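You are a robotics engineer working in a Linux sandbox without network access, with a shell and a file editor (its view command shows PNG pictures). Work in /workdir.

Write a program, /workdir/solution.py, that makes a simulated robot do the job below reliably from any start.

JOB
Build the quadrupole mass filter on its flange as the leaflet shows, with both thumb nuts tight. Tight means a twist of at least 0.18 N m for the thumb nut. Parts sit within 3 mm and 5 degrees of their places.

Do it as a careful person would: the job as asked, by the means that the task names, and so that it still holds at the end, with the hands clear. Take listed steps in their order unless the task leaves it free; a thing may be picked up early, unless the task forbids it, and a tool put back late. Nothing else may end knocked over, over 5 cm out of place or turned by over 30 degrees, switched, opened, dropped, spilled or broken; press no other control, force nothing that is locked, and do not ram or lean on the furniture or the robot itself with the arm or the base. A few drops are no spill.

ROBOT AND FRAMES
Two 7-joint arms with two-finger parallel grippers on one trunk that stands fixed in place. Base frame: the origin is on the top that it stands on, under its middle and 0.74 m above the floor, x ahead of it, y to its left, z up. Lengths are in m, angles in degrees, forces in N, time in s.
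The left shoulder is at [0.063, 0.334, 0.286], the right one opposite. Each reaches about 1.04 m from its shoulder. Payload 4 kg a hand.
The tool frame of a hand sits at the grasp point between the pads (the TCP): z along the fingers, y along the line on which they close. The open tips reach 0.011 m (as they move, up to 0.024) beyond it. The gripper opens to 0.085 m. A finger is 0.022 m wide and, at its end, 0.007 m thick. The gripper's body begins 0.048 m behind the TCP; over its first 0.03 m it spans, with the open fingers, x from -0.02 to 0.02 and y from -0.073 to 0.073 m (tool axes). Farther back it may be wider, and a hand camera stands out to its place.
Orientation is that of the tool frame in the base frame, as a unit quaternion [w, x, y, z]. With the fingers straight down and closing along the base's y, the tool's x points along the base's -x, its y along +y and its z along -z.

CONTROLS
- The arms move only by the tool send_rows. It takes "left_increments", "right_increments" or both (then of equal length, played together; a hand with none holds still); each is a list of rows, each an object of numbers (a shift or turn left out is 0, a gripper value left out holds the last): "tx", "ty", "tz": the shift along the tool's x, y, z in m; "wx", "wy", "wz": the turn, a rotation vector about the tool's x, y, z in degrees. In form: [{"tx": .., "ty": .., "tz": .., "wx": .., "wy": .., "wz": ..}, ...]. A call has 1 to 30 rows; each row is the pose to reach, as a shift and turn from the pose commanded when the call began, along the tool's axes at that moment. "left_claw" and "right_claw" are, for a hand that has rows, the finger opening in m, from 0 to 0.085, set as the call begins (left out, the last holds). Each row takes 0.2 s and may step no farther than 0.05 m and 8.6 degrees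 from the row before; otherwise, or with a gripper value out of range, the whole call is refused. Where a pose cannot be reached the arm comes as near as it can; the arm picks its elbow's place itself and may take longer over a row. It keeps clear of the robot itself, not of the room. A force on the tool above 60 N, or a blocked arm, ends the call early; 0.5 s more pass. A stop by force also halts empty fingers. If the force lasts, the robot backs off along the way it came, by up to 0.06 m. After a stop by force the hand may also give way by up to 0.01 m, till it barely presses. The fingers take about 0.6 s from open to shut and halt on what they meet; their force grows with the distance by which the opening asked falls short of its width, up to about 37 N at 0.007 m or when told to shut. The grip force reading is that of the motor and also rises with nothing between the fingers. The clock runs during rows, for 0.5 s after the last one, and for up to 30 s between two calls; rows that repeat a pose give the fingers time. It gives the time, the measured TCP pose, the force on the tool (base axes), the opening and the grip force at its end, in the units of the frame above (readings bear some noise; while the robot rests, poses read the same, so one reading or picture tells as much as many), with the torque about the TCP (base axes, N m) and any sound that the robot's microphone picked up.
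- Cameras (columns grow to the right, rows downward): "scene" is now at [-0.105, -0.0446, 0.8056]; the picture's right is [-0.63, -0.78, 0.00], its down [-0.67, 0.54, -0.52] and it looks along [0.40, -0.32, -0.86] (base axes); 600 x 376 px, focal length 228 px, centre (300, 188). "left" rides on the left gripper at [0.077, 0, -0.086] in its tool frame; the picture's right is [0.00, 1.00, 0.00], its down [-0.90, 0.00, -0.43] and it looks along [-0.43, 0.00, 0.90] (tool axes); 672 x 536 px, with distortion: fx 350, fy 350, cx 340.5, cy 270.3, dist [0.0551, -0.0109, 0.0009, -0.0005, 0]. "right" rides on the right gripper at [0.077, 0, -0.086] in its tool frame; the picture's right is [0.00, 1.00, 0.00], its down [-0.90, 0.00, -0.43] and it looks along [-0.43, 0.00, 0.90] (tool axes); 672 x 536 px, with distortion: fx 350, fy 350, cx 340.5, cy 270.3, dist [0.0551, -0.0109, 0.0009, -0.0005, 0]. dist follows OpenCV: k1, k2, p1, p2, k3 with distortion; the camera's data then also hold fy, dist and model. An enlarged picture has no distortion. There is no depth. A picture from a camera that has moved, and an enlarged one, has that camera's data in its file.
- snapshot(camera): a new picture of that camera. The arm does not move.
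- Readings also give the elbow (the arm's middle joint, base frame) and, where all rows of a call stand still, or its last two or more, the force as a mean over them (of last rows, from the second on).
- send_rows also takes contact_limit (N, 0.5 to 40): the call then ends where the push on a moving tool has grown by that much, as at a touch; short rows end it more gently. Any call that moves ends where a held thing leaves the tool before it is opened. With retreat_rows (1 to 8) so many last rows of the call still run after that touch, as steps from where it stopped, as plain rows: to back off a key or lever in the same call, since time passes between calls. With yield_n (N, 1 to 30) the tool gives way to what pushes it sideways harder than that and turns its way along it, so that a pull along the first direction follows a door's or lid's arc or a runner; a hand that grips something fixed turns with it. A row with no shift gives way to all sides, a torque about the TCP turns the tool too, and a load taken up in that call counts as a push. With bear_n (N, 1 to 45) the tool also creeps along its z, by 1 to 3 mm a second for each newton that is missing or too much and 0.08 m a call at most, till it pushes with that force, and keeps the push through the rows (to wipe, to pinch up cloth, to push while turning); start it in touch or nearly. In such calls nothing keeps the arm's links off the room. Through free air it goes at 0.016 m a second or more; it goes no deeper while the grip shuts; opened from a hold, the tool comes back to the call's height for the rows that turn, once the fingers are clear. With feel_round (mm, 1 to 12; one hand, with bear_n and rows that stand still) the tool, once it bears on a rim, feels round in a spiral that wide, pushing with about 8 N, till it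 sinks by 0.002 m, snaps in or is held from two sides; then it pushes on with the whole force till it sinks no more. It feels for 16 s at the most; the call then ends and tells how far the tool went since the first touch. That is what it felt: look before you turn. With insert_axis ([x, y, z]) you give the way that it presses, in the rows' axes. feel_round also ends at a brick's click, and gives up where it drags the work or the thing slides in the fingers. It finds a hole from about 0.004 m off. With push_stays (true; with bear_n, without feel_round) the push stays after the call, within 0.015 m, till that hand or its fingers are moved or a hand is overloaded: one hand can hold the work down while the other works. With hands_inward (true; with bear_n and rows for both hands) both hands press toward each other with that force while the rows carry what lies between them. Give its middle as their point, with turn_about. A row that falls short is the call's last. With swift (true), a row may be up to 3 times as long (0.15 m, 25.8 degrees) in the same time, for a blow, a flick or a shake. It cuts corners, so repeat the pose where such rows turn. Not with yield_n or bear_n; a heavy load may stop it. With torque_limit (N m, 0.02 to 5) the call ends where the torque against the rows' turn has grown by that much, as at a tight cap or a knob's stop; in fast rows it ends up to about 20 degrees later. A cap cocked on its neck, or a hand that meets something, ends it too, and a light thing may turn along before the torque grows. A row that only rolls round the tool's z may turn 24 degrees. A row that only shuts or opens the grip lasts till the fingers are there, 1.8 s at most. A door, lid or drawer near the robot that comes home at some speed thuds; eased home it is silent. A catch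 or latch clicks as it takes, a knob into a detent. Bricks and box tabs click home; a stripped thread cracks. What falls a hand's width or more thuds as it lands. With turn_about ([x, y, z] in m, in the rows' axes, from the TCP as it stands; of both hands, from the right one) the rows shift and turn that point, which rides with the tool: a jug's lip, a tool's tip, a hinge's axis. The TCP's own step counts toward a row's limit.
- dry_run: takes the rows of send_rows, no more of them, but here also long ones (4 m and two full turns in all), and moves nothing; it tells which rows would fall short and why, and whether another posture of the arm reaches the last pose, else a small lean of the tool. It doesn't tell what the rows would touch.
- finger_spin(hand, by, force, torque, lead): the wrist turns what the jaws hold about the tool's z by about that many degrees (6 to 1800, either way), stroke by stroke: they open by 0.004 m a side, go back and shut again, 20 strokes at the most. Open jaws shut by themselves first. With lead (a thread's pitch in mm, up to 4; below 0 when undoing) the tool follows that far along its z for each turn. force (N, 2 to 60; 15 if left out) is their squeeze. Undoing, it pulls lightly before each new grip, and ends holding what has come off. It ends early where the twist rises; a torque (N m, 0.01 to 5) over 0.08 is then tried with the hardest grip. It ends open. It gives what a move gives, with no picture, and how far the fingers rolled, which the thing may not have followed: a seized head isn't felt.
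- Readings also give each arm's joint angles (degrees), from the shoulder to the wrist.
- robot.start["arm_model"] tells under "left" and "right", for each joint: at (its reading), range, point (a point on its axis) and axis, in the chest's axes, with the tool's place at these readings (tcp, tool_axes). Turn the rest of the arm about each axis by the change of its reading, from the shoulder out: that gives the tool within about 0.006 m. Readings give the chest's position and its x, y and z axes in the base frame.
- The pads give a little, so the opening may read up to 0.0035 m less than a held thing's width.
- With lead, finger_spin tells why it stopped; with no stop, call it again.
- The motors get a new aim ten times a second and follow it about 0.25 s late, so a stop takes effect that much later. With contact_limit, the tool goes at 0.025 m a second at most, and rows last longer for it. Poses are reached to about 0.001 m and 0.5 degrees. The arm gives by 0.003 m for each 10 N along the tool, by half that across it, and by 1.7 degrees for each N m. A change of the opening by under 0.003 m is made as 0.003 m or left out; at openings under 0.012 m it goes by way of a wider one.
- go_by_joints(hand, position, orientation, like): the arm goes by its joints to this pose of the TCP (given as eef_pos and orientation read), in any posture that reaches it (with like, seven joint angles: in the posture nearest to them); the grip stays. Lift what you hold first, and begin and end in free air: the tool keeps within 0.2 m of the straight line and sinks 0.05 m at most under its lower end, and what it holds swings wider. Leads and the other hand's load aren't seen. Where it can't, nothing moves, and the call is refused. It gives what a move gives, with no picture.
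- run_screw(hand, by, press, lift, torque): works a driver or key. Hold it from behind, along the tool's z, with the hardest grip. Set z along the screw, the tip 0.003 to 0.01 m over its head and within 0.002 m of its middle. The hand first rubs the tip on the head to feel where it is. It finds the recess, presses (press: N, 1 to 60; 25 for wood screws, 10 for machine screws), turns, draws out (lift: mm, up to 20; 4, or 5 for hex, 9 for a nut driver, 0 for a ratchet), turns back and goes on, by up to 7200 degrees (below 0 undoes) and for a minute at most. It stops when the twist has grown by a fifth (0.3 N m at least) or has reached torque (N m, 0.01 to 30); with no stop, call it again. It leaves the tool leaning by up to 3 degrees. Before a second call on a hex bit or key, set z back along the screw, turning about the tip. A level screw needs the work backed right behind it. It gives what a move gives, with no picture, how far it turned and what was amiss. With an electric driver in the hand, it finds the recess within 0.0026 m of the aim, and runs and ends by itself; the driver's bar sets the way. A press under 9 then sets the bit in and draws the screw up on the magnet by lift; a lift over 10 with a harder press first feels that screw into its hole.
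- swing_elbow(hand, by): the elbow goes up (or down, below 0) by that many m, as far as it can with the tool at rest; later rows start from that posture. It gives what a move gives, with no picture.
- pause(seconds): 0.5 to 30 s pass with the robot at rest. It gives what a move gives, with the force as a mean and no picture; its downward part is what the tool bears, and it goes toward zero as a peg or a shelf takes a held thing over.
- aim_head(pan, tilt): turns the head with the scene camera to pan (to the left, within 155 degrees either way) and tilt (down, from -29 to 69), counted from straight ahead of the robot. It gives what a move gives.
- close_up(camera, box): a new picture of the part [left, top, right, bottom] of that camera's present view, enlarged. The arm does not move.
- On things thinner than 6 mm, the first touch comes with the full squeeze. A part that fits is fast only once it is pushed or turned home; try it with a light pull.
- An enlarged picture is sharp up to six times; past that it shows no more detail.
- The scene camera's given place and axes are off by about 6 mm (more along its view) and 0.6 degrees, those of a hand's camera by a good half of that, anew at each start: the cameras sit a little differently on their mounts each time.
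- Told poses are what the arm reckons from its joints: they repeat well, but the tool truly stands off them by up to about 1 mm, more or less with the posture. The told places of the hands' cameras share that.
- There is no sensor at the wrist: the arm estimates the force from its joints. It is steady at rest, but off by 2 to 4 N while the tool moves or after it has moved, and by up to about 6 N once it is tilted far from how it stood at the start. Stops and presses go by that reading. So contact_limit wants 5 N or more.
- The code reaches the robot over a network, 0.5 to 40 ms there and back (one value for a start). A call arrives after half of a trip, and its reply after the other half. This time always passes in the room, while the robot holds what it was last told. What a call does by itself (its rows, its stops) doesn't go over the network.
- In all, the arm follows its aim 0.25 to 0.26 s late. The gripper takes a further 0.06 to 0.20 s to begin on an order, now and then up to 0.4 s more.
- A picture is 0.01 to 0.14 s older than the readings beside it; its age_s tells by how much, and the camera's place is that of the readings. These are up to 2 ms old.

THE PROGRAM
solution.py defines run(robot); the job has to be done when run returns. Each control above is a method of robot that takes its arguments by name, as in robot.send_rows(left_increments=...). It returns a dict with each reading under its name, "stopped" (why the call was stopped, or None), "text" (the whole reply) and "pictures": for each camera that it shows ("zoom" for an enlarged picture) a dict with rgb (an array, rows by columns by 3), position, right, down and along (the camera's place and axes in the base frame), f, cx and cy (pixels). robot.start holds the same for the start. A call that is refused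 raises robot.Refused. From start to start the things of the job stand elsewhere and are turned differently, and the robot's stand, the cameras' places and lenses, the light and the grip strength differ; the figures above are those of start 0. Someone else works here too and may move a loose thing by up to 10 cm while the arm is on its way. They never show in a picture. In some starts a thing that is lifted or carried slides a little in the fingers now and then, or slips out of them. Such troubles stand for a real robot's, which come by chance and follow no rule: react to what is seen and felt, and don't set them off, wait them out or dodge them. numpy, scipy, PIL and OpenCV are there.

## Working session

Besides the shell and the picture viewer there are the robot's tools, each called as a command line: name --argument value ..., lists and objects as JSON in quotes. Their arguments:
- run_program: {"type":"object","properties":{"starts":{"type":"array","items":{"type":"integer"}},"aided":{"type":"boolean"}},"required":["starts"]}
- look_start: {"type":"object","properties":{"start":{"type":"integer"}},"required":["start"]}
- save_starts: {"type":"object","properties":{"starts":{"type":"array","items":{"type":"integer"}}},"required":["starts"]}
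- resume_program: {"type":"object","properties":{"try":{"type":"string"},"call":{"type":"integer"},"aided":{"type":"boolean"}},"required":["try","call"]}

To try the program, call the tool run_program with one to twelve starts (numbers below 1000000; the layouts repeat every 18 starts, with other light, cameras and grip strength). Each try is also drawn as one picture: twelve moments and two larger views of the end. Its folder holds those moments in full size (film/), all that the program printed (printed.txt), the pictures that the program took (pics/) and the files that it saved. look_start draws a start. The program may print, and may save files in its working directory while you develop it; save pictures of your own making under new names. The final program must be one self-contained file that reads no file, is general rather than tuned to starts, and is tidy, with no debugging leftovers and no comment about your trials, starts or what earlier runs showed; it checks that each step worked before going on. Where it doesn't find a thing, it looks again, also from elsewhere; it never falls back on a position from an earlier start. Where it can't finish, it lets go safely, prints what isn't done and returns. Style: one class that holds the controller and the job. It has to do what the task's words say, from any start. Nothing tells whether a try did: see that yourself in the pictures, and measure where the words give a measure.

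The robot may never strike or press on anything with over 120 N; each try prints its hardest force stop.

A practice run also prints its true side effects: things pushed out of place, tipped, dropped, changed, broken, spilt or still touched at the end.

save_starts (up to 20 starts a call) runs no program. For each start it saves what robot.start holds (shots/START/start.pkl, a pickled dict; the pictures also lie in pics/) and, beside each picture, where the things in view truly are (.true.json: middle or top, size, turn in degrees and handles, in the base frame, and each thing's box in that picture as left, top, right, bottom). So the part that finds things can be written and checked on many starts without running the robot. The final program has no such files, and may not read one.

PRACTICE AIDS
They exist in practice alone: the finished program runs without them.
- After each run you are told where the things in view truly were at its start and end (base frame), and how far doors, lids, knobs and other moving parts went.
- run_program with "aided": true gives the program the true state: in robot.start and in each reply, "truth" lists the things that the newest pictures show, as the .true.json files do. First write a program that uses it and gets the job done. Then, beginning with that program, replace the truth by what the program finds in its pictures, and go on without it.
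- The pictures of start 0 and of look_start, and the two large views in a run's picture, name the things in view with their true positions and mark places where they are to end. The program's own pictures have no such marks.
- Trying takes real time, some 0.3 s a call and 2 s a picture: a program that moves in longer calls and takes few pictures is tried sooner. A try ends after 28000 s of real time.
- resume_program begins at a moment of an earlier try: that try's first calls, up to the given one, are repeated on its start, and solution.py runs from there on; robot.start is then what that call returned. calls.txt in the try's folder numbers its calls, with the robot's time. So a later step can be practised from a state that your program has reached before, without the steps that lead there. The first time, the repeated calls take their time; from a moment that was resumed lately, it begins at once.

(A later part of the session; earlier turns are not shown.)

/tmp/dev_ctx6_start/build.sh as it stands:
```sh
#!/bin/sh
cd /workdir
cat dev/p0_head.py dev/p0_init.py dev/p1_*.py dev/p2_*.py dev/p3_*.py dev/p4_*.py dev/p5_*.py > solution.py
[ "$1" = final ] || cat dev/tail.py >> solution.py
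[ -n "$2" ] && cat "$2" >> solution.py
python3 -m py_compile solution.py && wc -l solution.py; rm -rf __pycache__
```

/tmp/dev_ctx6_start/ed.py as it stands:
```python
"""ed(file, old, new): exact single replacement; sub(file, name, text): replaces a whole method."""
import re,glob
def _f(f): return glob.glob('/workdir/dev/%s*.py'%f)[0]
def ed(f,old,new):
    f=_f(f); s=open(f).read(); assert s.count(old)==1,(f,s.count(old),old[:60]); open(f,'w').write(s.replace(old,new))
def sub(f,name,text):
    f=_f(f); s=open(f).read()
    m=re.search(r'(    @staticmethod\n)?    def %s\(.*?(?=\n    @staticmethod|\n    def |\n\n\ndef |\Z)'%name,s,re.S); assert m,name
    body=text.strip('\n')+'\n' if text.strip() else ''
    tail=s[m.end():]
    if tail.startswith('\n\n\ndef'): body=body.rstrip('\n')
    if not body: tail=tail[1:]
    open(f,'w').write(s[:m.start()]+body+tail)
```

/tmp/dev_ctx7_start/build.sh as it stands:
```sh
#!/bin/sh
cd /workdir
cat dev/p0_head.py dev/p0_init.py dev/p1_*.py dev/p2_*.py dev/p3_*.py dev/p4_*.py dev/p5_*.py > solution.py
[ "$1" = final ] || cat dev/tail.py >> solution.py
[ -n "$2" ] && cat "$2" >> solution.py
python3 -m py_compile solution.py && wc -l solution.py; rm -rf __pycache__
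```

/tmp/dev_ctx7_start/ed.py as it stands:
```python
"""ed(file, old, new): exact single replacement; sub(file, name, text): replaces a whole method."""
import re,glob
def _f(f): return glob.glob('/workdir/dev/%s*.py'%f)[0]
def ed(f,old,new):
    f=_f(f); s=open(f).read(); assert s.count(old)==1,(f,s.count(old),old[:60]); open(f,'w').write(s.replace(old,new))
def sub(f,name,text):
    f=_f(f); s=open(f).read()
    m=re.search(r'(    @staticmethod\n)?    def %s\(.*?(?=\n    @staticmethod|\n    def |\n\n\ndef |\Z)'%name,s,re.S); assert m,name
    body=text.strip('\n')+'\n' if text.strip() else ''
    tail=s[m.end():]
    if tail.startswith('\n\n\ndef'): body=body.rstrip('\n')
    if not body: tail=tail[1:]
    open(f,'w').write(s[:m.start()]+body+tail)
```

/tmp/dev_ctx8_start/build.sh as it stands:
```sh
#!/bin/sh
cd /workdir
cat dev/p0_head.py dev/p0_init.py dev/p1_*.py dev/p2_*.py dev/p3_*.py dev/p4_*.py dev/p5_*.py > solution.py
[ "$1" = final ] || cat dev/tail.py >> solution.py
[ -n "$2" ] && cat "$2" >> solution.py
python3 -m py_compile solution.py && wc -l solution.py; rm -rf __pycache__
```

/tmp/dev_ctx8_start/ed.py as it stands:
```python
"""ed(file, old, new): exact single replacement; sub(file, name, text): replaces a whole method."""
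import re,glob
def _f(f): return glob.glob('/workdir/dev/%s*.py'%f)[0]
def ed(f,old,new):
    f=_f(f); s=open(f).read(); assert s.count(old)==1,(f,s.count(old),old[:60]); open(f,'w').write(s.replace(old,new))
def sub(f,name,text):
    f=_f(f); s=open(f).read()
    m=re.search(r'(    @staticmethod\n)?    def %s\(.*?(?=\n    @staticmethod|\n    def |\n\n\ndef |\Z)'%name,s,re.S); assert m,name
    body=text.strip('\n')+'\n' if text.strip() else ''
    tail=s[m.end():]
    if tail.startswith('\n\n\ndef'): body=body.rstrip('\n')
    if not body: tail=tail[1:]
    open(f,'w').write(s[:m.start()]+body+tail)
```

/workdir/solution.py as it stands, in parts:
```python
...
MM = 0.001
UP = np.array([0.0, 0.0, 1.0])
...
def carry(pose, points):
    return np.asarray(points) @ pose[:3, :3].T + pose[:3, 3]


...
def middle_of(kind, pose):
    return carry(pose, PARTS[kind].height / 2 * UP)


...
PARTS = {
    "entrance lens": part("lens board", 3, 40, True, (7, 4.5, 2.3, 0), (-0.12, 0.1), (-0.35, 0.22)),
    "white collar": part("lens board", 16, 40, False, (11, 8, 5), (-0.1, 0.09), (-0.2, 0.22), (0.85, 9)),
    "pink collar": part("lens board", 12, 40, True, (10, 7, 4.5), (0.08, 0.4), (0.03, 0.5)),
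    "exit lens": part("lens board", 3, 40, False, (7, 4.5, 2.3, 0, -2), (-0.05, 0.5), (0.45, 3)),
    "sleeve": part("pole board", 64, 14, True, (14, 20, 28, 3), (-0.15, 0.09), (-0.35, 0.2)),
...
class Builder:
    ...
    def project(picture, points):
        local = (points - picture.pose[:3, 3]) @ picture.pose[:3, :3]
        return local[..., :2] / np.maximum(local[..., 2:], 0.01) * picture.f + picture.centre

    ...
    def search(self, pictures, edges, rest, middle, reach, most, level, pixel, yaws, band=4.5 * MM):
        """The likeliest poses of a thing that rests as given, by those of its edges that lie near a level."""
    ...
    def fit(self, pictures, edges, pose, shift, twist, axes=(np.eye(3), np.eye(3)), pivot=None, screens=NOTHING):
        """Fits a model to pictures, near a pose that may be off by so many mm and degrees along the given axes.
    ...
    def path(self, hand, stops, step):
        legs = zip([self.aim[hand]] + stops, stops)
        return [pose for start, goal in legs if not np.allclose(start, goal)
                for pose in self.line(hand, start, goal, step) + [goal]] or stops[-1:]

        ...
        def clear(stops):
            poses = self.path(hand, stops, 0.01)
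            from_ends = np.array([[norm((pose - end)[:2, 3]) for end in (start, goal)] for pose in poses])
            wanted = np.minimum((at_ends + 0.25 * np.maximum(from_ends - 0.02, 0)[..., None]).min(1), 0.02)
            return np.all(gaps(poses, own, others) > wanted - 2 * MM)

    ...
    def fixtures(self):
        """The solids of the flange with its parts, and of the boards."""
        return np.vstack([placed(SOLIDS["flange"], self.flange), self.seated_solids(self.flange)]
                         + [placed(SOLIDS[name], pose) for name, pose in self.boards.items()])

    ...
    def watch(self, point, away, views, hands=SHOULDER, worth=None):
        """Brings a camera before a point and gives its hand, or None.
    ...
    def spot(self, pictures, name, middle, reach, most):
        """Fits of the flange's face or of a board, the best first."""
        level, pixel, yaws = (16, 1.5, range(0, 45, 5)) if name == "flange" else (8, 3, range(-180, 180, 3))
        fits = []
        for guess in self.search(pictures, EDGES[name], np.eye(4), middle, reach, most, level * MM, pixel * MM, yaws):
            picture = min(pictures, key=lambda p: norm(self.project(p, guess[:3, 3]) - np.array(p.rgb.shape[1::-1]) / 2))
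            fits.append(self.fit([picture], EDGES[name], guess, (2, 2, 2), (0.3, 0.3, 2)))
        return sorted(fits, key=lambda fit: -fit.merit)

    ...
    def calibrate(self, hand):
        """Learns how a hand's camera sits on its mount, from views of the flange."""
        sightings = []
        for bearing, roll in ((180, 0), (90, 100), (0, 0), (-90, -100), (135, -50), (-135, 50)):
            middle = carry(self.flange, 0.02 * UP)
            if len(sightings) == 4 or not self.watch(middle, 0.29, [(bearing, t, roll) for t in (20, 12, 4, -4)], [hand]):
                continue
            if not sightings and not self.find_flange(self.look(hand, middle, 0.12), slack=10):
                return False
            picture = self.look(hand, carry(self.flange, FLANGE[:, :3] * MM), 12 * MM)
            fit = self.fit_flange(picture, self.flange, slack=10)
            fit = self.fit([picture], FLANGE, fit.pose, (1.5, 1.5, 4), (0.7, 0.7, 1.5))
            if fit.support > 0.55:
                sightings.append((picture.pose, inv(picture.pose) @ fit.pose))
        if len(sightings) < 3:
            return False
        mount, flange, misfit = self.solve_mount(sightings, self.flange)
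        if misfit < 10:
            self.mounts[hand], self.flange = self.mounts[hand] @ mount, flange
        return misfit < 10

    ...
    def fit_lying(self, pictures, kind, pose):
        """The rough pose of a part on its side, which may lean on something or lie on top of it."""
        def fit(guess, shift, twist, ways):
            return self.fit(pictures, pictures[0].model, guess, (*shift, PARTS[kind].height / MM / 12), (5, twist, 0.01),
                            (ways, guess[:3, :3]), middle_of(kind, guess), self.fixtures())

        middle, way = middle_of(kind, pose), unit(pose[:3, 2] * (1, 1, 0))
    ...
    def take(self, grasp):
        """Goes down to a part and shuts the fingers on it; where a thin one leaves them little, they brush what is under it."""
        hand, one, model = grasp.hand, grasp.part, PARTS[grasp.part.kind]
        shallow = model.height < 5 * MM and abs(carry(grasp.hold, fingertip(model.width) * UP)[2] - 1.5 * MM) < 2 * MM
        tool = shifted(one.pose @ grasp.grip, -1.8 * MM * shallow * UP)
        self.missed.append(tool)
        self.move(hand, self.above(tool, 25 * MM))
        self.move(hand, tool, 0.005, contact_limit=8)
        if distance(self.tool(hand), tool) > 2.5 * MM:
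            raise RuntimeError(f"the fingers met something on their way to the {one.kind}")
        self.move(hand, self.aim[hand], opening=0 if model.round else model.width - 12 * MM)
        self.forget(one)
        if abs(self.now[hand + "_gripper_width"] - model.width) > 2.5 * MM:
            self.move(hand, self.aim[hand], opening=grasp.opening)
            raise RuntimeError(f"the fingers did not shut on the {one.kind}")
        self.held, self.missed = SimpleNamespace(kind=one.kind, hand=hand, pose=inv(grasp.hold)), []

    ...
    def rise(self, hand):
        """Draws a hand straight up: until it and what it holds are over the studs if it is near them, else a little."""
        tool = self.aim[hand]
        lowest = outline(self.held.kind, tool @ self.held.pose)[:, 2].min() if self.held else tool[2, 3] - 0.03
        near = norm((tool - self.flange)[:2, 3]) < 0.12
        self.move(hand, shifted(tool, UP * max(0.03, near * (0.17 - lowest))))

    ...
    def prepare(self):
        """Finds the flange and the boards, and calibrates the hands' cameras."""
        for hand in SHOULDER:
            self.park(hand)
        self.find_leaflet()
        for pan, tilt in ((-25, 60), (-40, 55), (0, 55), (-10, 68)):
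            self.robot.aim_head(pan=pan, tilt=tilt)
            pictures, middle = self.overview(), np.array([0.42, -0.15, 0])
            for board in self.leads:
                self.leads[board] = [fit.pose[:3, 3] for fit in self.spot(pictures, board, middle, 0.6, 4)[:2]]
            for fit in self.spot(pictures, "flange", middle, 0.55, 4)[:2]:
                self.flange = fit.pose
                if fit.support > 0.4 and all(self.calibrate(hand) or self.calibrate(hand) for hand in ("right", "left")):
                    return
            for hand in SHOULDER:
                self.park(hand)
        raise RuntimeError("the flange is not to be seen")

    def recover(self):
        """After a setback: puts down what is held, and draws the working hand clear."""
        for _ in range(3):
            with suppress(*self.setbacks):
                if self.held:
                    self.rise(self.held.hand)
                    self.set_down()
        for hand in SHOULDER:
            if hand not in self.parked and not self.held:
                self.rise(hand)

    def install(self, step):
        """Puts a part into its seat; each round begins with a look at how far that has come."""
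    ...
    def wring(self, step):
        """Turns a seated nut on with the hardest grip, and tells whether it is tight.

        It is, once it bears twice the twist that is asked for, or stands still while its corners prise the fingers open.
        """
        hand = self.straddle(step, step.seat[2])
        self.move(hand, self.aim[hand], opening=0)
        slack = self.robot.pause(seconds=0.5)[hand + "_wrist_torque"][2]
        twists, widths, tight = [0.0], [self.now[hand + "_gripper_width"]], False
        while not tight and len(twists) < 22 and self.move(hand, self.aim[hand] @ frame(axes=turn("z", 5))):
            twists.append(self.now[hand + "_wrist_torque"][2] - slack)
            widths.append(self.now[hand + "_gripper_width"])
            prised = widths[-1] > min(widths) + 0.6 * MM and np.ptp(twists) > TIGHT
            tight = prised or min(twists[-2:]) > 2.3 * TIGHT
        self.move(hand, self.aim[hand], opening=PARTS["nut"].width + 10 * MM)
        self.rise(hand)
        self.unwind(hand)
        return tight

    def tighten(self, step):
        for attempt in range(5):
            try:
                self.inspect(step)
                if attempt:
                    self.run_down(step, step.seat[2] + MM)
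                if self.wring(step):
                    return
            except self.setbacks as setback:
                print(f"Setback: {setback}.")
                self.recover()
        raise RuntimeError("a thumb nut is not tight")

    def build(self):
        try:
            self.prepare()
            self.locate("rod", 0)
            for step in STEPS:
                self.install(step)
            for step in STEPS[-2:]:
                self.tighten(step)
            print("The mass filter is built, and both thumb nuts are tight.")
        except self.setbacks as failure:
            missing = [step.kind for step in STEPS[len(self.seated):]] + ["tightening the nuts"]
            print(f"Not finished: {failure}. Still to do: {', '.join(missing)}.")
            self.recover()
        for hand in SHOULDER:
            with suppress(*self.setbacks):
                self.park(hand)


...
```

run_program --starts '[1001,1006,1008,1010]' --aided true

```text
start 1001: the program ran to its end; ended at 1018 s after 522 calls; force stops 0; side effects: none; picture: runs/045_start1001/film.png
truly, at the start (base frame, m): entrance lens middle [0.149, -0.206, 0.018], turned -10.0 degrees; white pole collar middle [0.236, -0.25, 0.022], turned -52.0 degrees; pink pole collar middle [0.281, -0.151, 0.022], turned -10.0 degrees; exit lens middle [0.162, -0.131, 0.02], turned -10.0 degrees; pole rod middle [0.694, -0.122, 0.058], turned -10.0 degrees; pole rod middle [0.737, -0.13, 0.058], turned -10.0 degrees; pole rod middle [0.78, -0.137, 0.058], turned -10.0 degrees; long sleeve middle [0.684, -0.177, 0.04], turned -10.0 degrees; short spacer middle [0.727, -0.185, 0.016], turned -10.0 degrees; long sleeve middle [0.814, -0.2, 0.04], turned -10.0 degrees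; short spacer middle [0.77, -0.193, 0.016], turned -10.0 degrees; thumb nut middle [0.757, -0.256, 0.016], turned -122.0 degrees; blue lab t-shirt middle [0.367, 0.042, 0.044], its own corners (two of the hem, then the upper outer ends) [[0.376, -0.052, 0.004], [0.348, 0.052, 0.002], [0.496, -0.038, 0.012], [0.308, -0.027, 0.001]], the middle of its top edge [0.4, 0.153, 0.004], 12% lying open; quadrupole flange middle [0.48, -0.19, 0.077], turned 0.0 degrees; lens board middle [0.215, -0.179, 0.008], turned -10.0 degrees
truly, at the end (base frame, m): entrance lens middle [0.48, -0.19, 0.025], turned -1.0 degrees; white pole collar middle [0.48, -0.19, 0.035], turned 0.0 degrees; pink pole collar middle [0.48, -0.19, 0.113], turned 0.0 degrees; exit lens middle [0.481, -0.191, 0.137], turned 0.0 degrees; pole rod middle [0.472, -0.182, 0.081], turned -12.0 degrees; pole rod middle [0.488, -0.198, 0.081], turned -56.0 degrees; pole rod middle [0.488, -0.182, 0.081], turned -14.0 degrees; pole rod middle [0.472, -0.198, 0.081], turned -146.0 degrees; long sleeve middle [0.446, -0.19, 0.075], turned -23.0 degrees; short spacer middle [0.446, -0.191, 0.126], turned -23.0 degrees; long sleeve middle [0.514, -0.19, 0.075], turned -24.0 degrees; short spacer middle [0.514, -0.19, 0.126], turned -21.0 degrees; thumb nut middle [0.446, -0.19, 0.144], turned -93.0 degrees; thumb nut middle [0.514, -0.19, 0.144], turned -158.0 degrees; blue lab t-shirt middle [0.367, 0.042, 0.044], its own corners (two of the hem, then the upper outer ends) [[0.376, -0.052, 0.004], [0.348, 0.052, 0.002], [0.496, -0.038, 0.012], [0.308, -0.027, 0.001]], the middle of its top edge [0.4, 0.153, 0.004], 12% lying open
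LEVELS {'left': 275, 'right': 275}
The mass filter is built, and both thumb nuts are tight.

start 1006: the program ran to its end; ended at 1164 s after 610 calls; force stops 0; side effects: none; picture: runs/045_start1006/film.png
truly, at the start (base frame, m): entrance lens middle [0.045, -0.209, 0.018], turned 4.0 degrees; white pole collar middle [0.165, -0.2, 0.024], turned 4.0 degrees; pink pole collar middle [0.159, -0.124, 0.022], turned 4.0 degrees; exit lens middle [0.039, -0.134, 0.02], turned 4.0 degrees; pole rod middle [0.584, -0.137, 0.058], turned 1.0 degrees; pole rod middle [0.628, -0.136, 0.058], turned 1.0 degrees; pole rod middle [0.672, -0.136, 0.058], turned 1.0 degrees; pole rod middle [0.716, -0.135, 0.058], turned 1.0 degrees; long sleeve middle [0.585, -0.193, 0.04], turned 1.0 degrees; short spacer middle [0.655, -0.251, 0.016], turned 149.0 degrees; long sleeve middle [0.717, -0.191, 0.04], turned 1.0 degrees; short spacer middle [0.691, -0.22, 0.016], turned -64.0 degrees; thumb nut middle [0.629, -0.192, 0.016], turned 13.0 degrees; thumb nut middle [0.606, -0.248, 0.016], turned -35.0 degrees; quadrupole leaflet middle [0.665, 0.055, 0.133], turned -15.0 degrees; pole board middle [0.651, -0.192, 0.019], turned 1.0 degrees
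truly, at the end (base frame, m): entrance lens middle [0.38, -0.19, 0.025], turned 0.0 degrees; white pole collar middle [0.381, -0.19, 0.035], turned 0.0 degrees; pink pole collar middle [0.381, -0.19, 0.113], turned 0.0 degrees; exit lens middle [0.381, -0.19, 0.137], turned -180.0 degrees; pole rod middle [0.389, -0.182, 0.081], turned -6.0 degrees; pole rod middle [0.372, -0.182, 0.081], turned 14.0 degrees; pole rod middle [0.389, -0.198, 0.081], turned -24.0 degrees; pole rod middle [0.373, -0.199, 0.081], turned -6.0 degrees; long sleeve middle [0.347, -0.19, 0.075], turned -12.0 degrees; short spacer middle [0.415, -0.19, 0.126], turned 152.0 degrees; long sleeve middle [0.415, -0.19, 0.075], turned -20.0 degrees; short spacer middle [0.347, -0.19, 0.126], turned -81.0 degrees; thumb nut middle [0.346, -0.19, 0.144], turned -57.0 degrees; thumb nut middle [0.414, -0.19, 0.144], turned -78.0 degrees; blue lab t-shirt middle [0.267, 0.042, 0.044], its own corners (two of the hem, then the upper outer ends) [[0.276, -0.052, 0.004], [0.248, 0.052, 0.002], [0.396, -0.038, 0.012], [0.208, -0.027, 0.001]], the middle of its top edge [0.3, 0.153, 0.004], 12% lying open
LEVELS {'left': 22, 'scene': 275}
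Setback: the entrance lens is not where it was seen.
The mass filter is built, and both thumb nuts are tight.

start 1008: the program ran to its end; ended at 1128 s after 612 calls; force stops 0; side effects: none; picture: runs/045_start1008/film.png
truly, at the start (base frame, m): entrance lens middle [0.038, -0.2, 0.018], turned -4.0 degrees; white pole collar middle [0.159, -0.225, 0.024], turned -173.0 degrees; pink pole collar middle [0.163, -0.133, 0.022], turned -4.0 degrees; exit lens middle [0.043, -0.124, 0.02], turned -4.0 degrees; pole rod middle [0.601, -0.121, 0.058], turned -12.0 degrees; pole rod middle [0.644, -0.13, 0.058], turned -12.0 degrees; pole rod middle [0.687, -0.139, 0.058], turned -12.0 degrees; pole rod middle [0.73, -0.149, 0.058], turned -12.0 degrees; long sleeve middle [0.589, -0.176, 0.04], turned -12.0 degrees; short spacer middle [0.651, -0.18, 0.016], turned 15.0 degrees; long sleeve middle [0.718, -0.203, 0.04], turned -12.0 degrees; short spacer middle [0.62, -0.224, 0.016], turned -159.0 degrees; thumb nut middle [0.584, -0.21, 0.016], turned 80.0 degrees; thumb nut middle [0.674, -0.229, 0.016], turned -6.0 degrees; blue lab t-shirt middle [0.267, 0.042, 0.044], its own corners (two of the hem, then the upper outer ends) [[0.276, -0.052, 0.004], [0.248, 0.052, 0.002], [0.396, -0.038, 0.012], [0.208, -0.027, 0.001]], the middle of its top edge [0.3, 0.153, 0.004], 12% lying open; quadrupole flange middle [0.38, -0.19, 0.077], turned 0.0 degrees
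truly, at the end (base frame, m): entrance lens middle [0.381, -0.189, 0.025], turned 0.0 degrees; white pole collar middle [0.38, -0.19, 0.035], turned -180.0 degrees; pink pole collar middle [0.381, -0.19, 0.113], turned -1.0 degrees; exit lens middle [0.381, -0.19, 0.137], turned 0.0 degrees; pole rod middle [0.389, -0.198, 0.081], turned -9.0 degrees; pole rod middle [0.373, -0.182, 0.081], turned -1.0 degrees; pole rod middle [0.389, -0.182, 0.081], turned -31.0 degrees; pole rod middle [0.373, -0.198, 0.081], turned -35.0 degrees; long sleeve middle [0.347, -0.19, 0.075], turned -8.0 degrees; short spacer middle [0.415, -0.19, 0.126], turned -18.0 degrees; long sleeve middle [0.415, -0.19, 0.075], turned -23.0 degrees; short spacer middle [0.347, -0.19, 0.126], turned -144.0 degrees; thumb nut middle [0.415, -0.19, 0.144], turned 5.0 degrees; thumb nut middle [0.347, -0.19, 0.144], turned -63.0 degrees; blue lab t-shirt middle [0.267, 0.042, 0.044], its own corners (two of the hem, then the upper outer ends) [[0.276, -0.052, 0.004], [0.248, 0.052, 0.002], [0.396, -0.038, 0.012], [0.208, -0.027, 0.001]], the middle of its top edge [0.3, 0.153, 0.004], 12% lying open; quadrupole leaflet middle [0.637, 0.151, 0.133], turned -13.0 degrees
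LEVELS {'left': 22, 'scene': 275}
The mass filter is built, and both thumb nuts are tight.

start 1010: the program ran to its end; ended at 1066 s after 553 calls; force stops 0; side effects: none; picture: runs/045_start1010/film.png
truly, at the start (base frame, m): entrance lens middle [0.065, -0.227, 0.018], turned 2.0 degrees; white pole collar middle [0.182, -0.213, 0.024], turned 175.0 degrees; pink pole collar middle [0.182, -0.147, 0.022], turned 2.0 degrees; exit lens middle [0.062, -0.151, 0.02], turned 2.0 degrees; pole rod middle [0.575, -0.166, 0.058], turned 8.0 degrees; pole rod middle [0.619, -0.159, 0.058], turned 8.0 degrees; pole rod middle [0.662, -0.153, 0.058], turned 8.0 degrees; pole rod middle [0.706, -0.146, 0.058], turned 8.0 degrees; long sleeve middle [0.583, -0.221, 0.04], turned 8.0 degrees; short spacer middle [0.656, -0.244, 0.016], turned -93.0 degrees; long sleeve middle [0.714, -0.202, 0.04], turned 8.0 degrees; short spacer middle [0.67, -0.208, 0.016], turned 8.0 degrees; thumb nut middle [0.6, -0.258, 0.016], turned 105.0 degrees; thumb nut middle [0.697, -0.257, 0.016], turned 8.0 degrees; quadrupole leaflet middle [0.656, 0.02, 0.133], turned -1.0 degrees; pole board middle [0.649, -0.211, 0.019], turned 8.0 degrees
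truly, at the end (base frame, m): entrance lens middle [0.38, -0.19, 0.025], turned 180.0 degrees; white pole collar middle [0.38, -0.19, 0.035], turned -180.0 degrees; pink pole collar middle [0.381, -0.19, 0.113], turned 0.0 degrees; exit lens middle [0.38, -0.19, 0.137], turned 180.0 degrees; pole rod middle [0.373, -0.182, 0.081], turned 20.0 degrees; pole rod middle [0.388, -0.198, 0.081], turned 10.0 degrees; pole rod middle [0.388, -0.182, 0.081], turned -19.0 degrees; pole rod middle [0.373, -0.198, 0.081], turned -20.0 degrees; long sleeve middle [0.346, -0.19, 0.075], turned -21.0 degrees; short spacer middle [0.415, -0.19, 0.126], turned -20.0 degrees; long sleeve middle [0.415, -0.19, 0.075], turned -36.0 degrees; short spacer middle [0.346, -0.19, 0.126], turned 13.0 degrees; thumb nut middle [0.346, -0.19, 0.144], turned 69.0 degrees; thumb nut middle [0.414, -0.19, 0.144], turned -42.0 degrees; blue lab t-shirt middle [0.267, 0.042, 0.044], its own corners (two of the hem, then the upper outer ends) [[0.276, -0.052, 0.004], [0.248, 0.052, 0.002], [0.396, -0.038, 0.012], [0.208, -0.027, 0.001]], the middle of its top edge [0.3, 0.153, 0.004], 12% lying open
LEVELS {'left': 275, 'right': 275}
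Setback: the fingers did not shut on the spacer.
The mass filter is built, and both thumb nuts are tight.
```

```bash
cd /workdir; grep -v 'in_reach\|measure_fl' runs/045_start1010/dev.txt | grep -B4 -A6 RAISE | cut -c1-260; echo; grep -v 'in_reach\|measure_fl' runs/045_start1006/dev.txt | grep -B3 -A4 RAISE | cut -c1-260; awk 'length>120 {print FILENAME": "FNR": "length}' dev/p*.py
```

```text
 424.6 #323 inspect rod [-7.8 -7.9 30.9] y0.0 t0.0 pic79 sup 0.19 0.14 0.19 0.17 0.07 0.10 ERR [1.  0.5 0.1] tt0 (1.2s)
 424.6 #323 install DONE rod (4.2s)
 428.4 #326 survey pic80 at [ 650.  -211.5    0.9] boards ['p', 'l']: spac [ 671 -208   15] t0 s0.65; spac [ 657 -244   15] t0 s0.61 TRUE [ 656 -244   16] t0 [ 670 -208   16] t0 (1.5s)
 432.3 #329 approach right spacer [ 657.2 -244.8    8.4] y0.0 t0.3 lean 0 hold [0. 0. 4.] open 26 pic81 sup 0.87 ERR [ 1.2 -0.8 -0.1] tt0 (0.6s)
 437.6 #333 RAISE in take RuntimeError('the fingers did not shut on the spacer')
 440.7 #337 survey pic82 at [ 649.3 -211.5    0.4] boards ['p', 'l']: spac [ 671 -208   15] t0 s0.68; spac [ 633 -227   15] t0 s0.69 TRUE [ 633 -227   16] t0 [ 670 -208   16] t0 (1.6s)
 446.0 #340 approach right spacer [ 671.  -208.9    8.4] y0.0 t0.3 lean 0 hold [0. 0. 4.] open 26 pic83 sup 0.88 ERR [ 0.9 -0.8 -0.1] tt0 (0.8s)
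 450.1 #343 take w 13.7 (0.0s)
 457.0 #350 check_grip pic85 sup 0.82 0.84 0.83 in flange [-35.    0.6 163. ] y-165.1 t0.3 ERR [-0.2 -0.3 -0.4] tt1 (0.2s)
 460.2 #352 play MISS right stopped in row 6 (right hand): the force on the to off [-0.1  0.2  4.1] F [-1.8, 0.4, -2.4] J [26.3, 11.5, 0.9, 120.3, -0.6, 48.0, -9.9] (0.0s)
 464.9 #355 check_grip pic86 sup 0.86 0.86 in flange [-33.9   0.  147. ] y-165.0 t0.3 ERR [-0.1  0.2 -0.4] tt1 (0.2s)

 205.7 #143 let_go at 28.6 F [-0.3, -1.2, 1.3]
 210.5 #145 free DONE entrance lens (4.7s)
 216.1 #150 inspect entrance lens [-0.6 -0.6 26. ] y-0.4 t0.5 pic40 sup 0.06 0.07 0.07 0.09 0.07 0.08 ERR [ 0.3 -0.4  1.6] tt0 (3.1s)
 227.0 #154 RAISE in approach RuntimeError('the entrance lens is not where it was seen')
 234.5 #160 inspect entrance lens [-0.5 -0.2 24.2] y-0.4 t0.3 pic43 sup 0.10 0.07 0.05 0.07 0.06 0.07 ERR [ 0.5 -0.2  0. ] tt0 (3.2s)
 234.5 #160 install DONE entrance lens (32.6s)
 240.1 #163 survey pic44 at [ 102.9 -166.8   -0.5] boards ['p', 'l']: whit [ 165 -199   25] t2 s0.65 TRUE [ 165 -200   24] t0 (2.4s)
 246.3 #166 approach left white collar [ 166.  -200.6   16.7] y4.5 t0.3 lean 0 hold [0. 0. 5.] open 52 pic45 sup 0.79 ERR [ 1.  -0.5  0.7] tt0 (0.3s)
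dev/p3_look.py: 86: 121
dev/p3_look.py: 127: 122
dev/p3_look.py: 225: 121
dev/p4_hand.py: 187: 128
dev/p5_job.py: 16: 121
dev/p5_job.py: 112: 121
```

```bash
cd /workdir; python3 - <<'E'
import sys; sys.path.insert(0,'/workdir/dev')
from ed import *
ed('p3','''            picture = min(pictures, key=lambda p: norm(self.project(p, guess[:3, 3]) - np.array(p.rgb.shape[1::-1]) / 2))
''','''            picture = min(pictures, key=lambda p: norm(2 * self.project(p, guess[:3, 3]) - p.rgb.shape[1::-1]))
''')
ed('p3','''        sightings = []
        for bearing, roll in ((180, 0), (90, 100), (0, 0), (-90, -100), (135, -50), (-135, 50)):
            middle = carry(self.flange, 0.02 * UP)
            if len(sightings) == 4 or not self.watch(middle, 0.29, [(bearing, t, roll) for t in (20, 12, 4, -4)], [hand]):
                continue
''','''        sightings = []
        for bearing, roll in ((180, 0), (90, 100), (0, 0), (-90, -100), (135, -50), (-135, 50)):
            middle, views = carry(self.flange, 0.02 * UP), [(bearing, tilt, roll) for tilt in (20, 12, 4, -4)]
            if len(sightings) == 4 or not self.watch(middle, 0.29, views, [hand]):
                continue
''')
ed('p3','''        def fit(guess, shift, twist, ways):
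            return self.fit(pictures, pictures[0].model, guess, (*shift, PARTS[kind].height / MM / 12), (5, twist, 0.01),
                            (ways, guess[:3, :3]), middle_of(kind, guess), self.fixtures())
''','''        def fit(guess, shift, twist, ways):
            return self.fit(pictures, pictures[0].model, guess, (*shift, PARTS[kind].height / MM / 12),
                            (5, twist, 0.01), (ways, guess[:3, :3]), middle_of(kind, guess), self.fixtures())
''')
ed('p4','''        """Goes down to a part and shuts the fingers on it; where a thin one leaves them little, they brush what is under it."""
''','''        """Goes down to a part and shuts the fingers on it.

        Where a thin one leaves them little to hold, they go down until they brush what is under it.
        """
''')
ed('p5','''                if fit.support > 0.4 and all(self.calibrate(hand) or self.calibrate(hand) for hand in ("right", "left")):
                    return
''','''                calibrated = (self.calibrate(hand) or self.calibrate(hand) for hand in ("right", "left"))
                if fit.support > 0.4 and all(calibrated):
                    return
''')
ed('p5','''        It is, once it bears twice the twist that is asked for, or stands still while its corners prise the fingers open.
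''','''        It is once it bears twice the twist asked for, or stands still while its corners prise the fingers open.
''')
ed('p5','''            if hand not in self.parked and not self.held:
                self.rise(hand)
''','''            if hand not in self.parked and not self.held:
                with suppress(*self.setbacks):
                    self.rise(hand)
''')
ed('p5','''    def tighten(self, step):
''','''    def tighten(self, step):
        """Makes a seated nut tight, after a look at where the flange now stands."""
''')
ed('p5','''    def build(self):
''','''    def build(self):
        """Does the whole job, tells how it went, and takes the hands clear."""
''')
E
dev/build.sh final; awk 'length>120 {print FILENAME": "FNR": "length}' solution.py
python3 - <<'E'
import ast,collections,re
src=open('/workdir/solution.py').read(); tree=ast.parse(src)
loads=collections.Counter(n.id for n in ast.walk(tree) if isinstance(n,ast.Name) and isinstance(n.ctx,ast.Load))
attrs=collections.Counter(n.attr for n in ast.walk(tree) if isinstance(n,ast.Attribute) and isinstance(n.ctx,ast.Load))
for n in tree.body:
    if isinstance(n,(ast.Import,ast.ImportFrom)):
        for a in n.names:
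            if not loads[(a.asname or a.name)]: print('unused import',a.name)
    if isinstance(n,ast.FunctionDef) and not loads[n.name]: print('unused fn',n.name)
    if isinstance(n,ast.Assign):
        for t in ast.walk(n.targets[0]):
            if isinstance(t,ast.Name) and not loads[t.id]: print('unused const',t.id)
    if isinstance(n,ast.ClassDef):
        for m in n.body:
            if isinstance(m,ast.FunctionDef) and not attrs[m.name]: print('unused method',m.name)
for f in ast.walk(tree):
    if isinstance(f,ast.FunctionDef):
        ld={n.id for n in ast.walk(f) if isinstance(n,ast.Name) and isinstance(n.ctx,ast.Load)}
        st={n.id for n in ast.walk(f) if isinstance(n,ast.Name) and isinstance(n.ctx,ast.Store)}|{a.arg for a in f.args.args}
        for v in st-ld-{'_','self'}: print('unused var',f.name,v)
for n in ast.walk(tree):
    if isinstance(n,ast.Attribute) and isinstance(n.ctx,ast.Store) and not attrs[n.attr]: print('unused attr',n.attr)
    if isinstance(n,ast.Call) and getattr(n.func,'id','')=='SimpleNamespace':
        for k in n.keywords:
            if k.arg and not attrs[k.arg]: print('unused field',k.arg)
print([l for l in src.split('\n') if re.search(r'open\(|truth|pickle|print\(',l)])
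print([l.strip() for l in src.split('\n') if '#' in l])
E
```

```text
1643 solution.py
unused method __init__
unused fn run
['                print(f"Setback: {setback}.")', '                print(f"Setback: {setback}.")', '            print("The mass filter is built, and both thumb nuts are tight.")', '            print(f"Not finished: {failure}. Still to do: {\', \'.join(missing)}.")']
['WHITE = 130.0  # the least grey level of the table top in a well exposed picture', '# An edge model has one row for each sample, in mm: point, direction, the normals of the two faces', '# that meet there, and the radius by which the edge is rounded.', '# A solid is a box whose upright edges may be rounded: middle, axes, half sizes and that radius.', 'STUD_STEP = 135 * MM  # below it the studs are a little thicker', 'THREAD_START = 143.3 * MM  # a nut slides down to here before it has to be turned', 'TIGHT = 0.18  # N m', 'self.leads = {"lens board": [], "pole board": []}  # where the head\'s camera suggests each board', 'self.released = []  # where parts have left the fingers in the present step', 'self.missed = []  # poses of the tool in which it has failed to take a part since it last held one', 'self.astray = {}  # for kinds of part that have left their board: where one was last known to be', '# ---- Finding things in pictures ----', '# ---- Moving ----', '# ---- Looking ----', '# ---- Taking and putting ----', '# ---- The job ----']
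```

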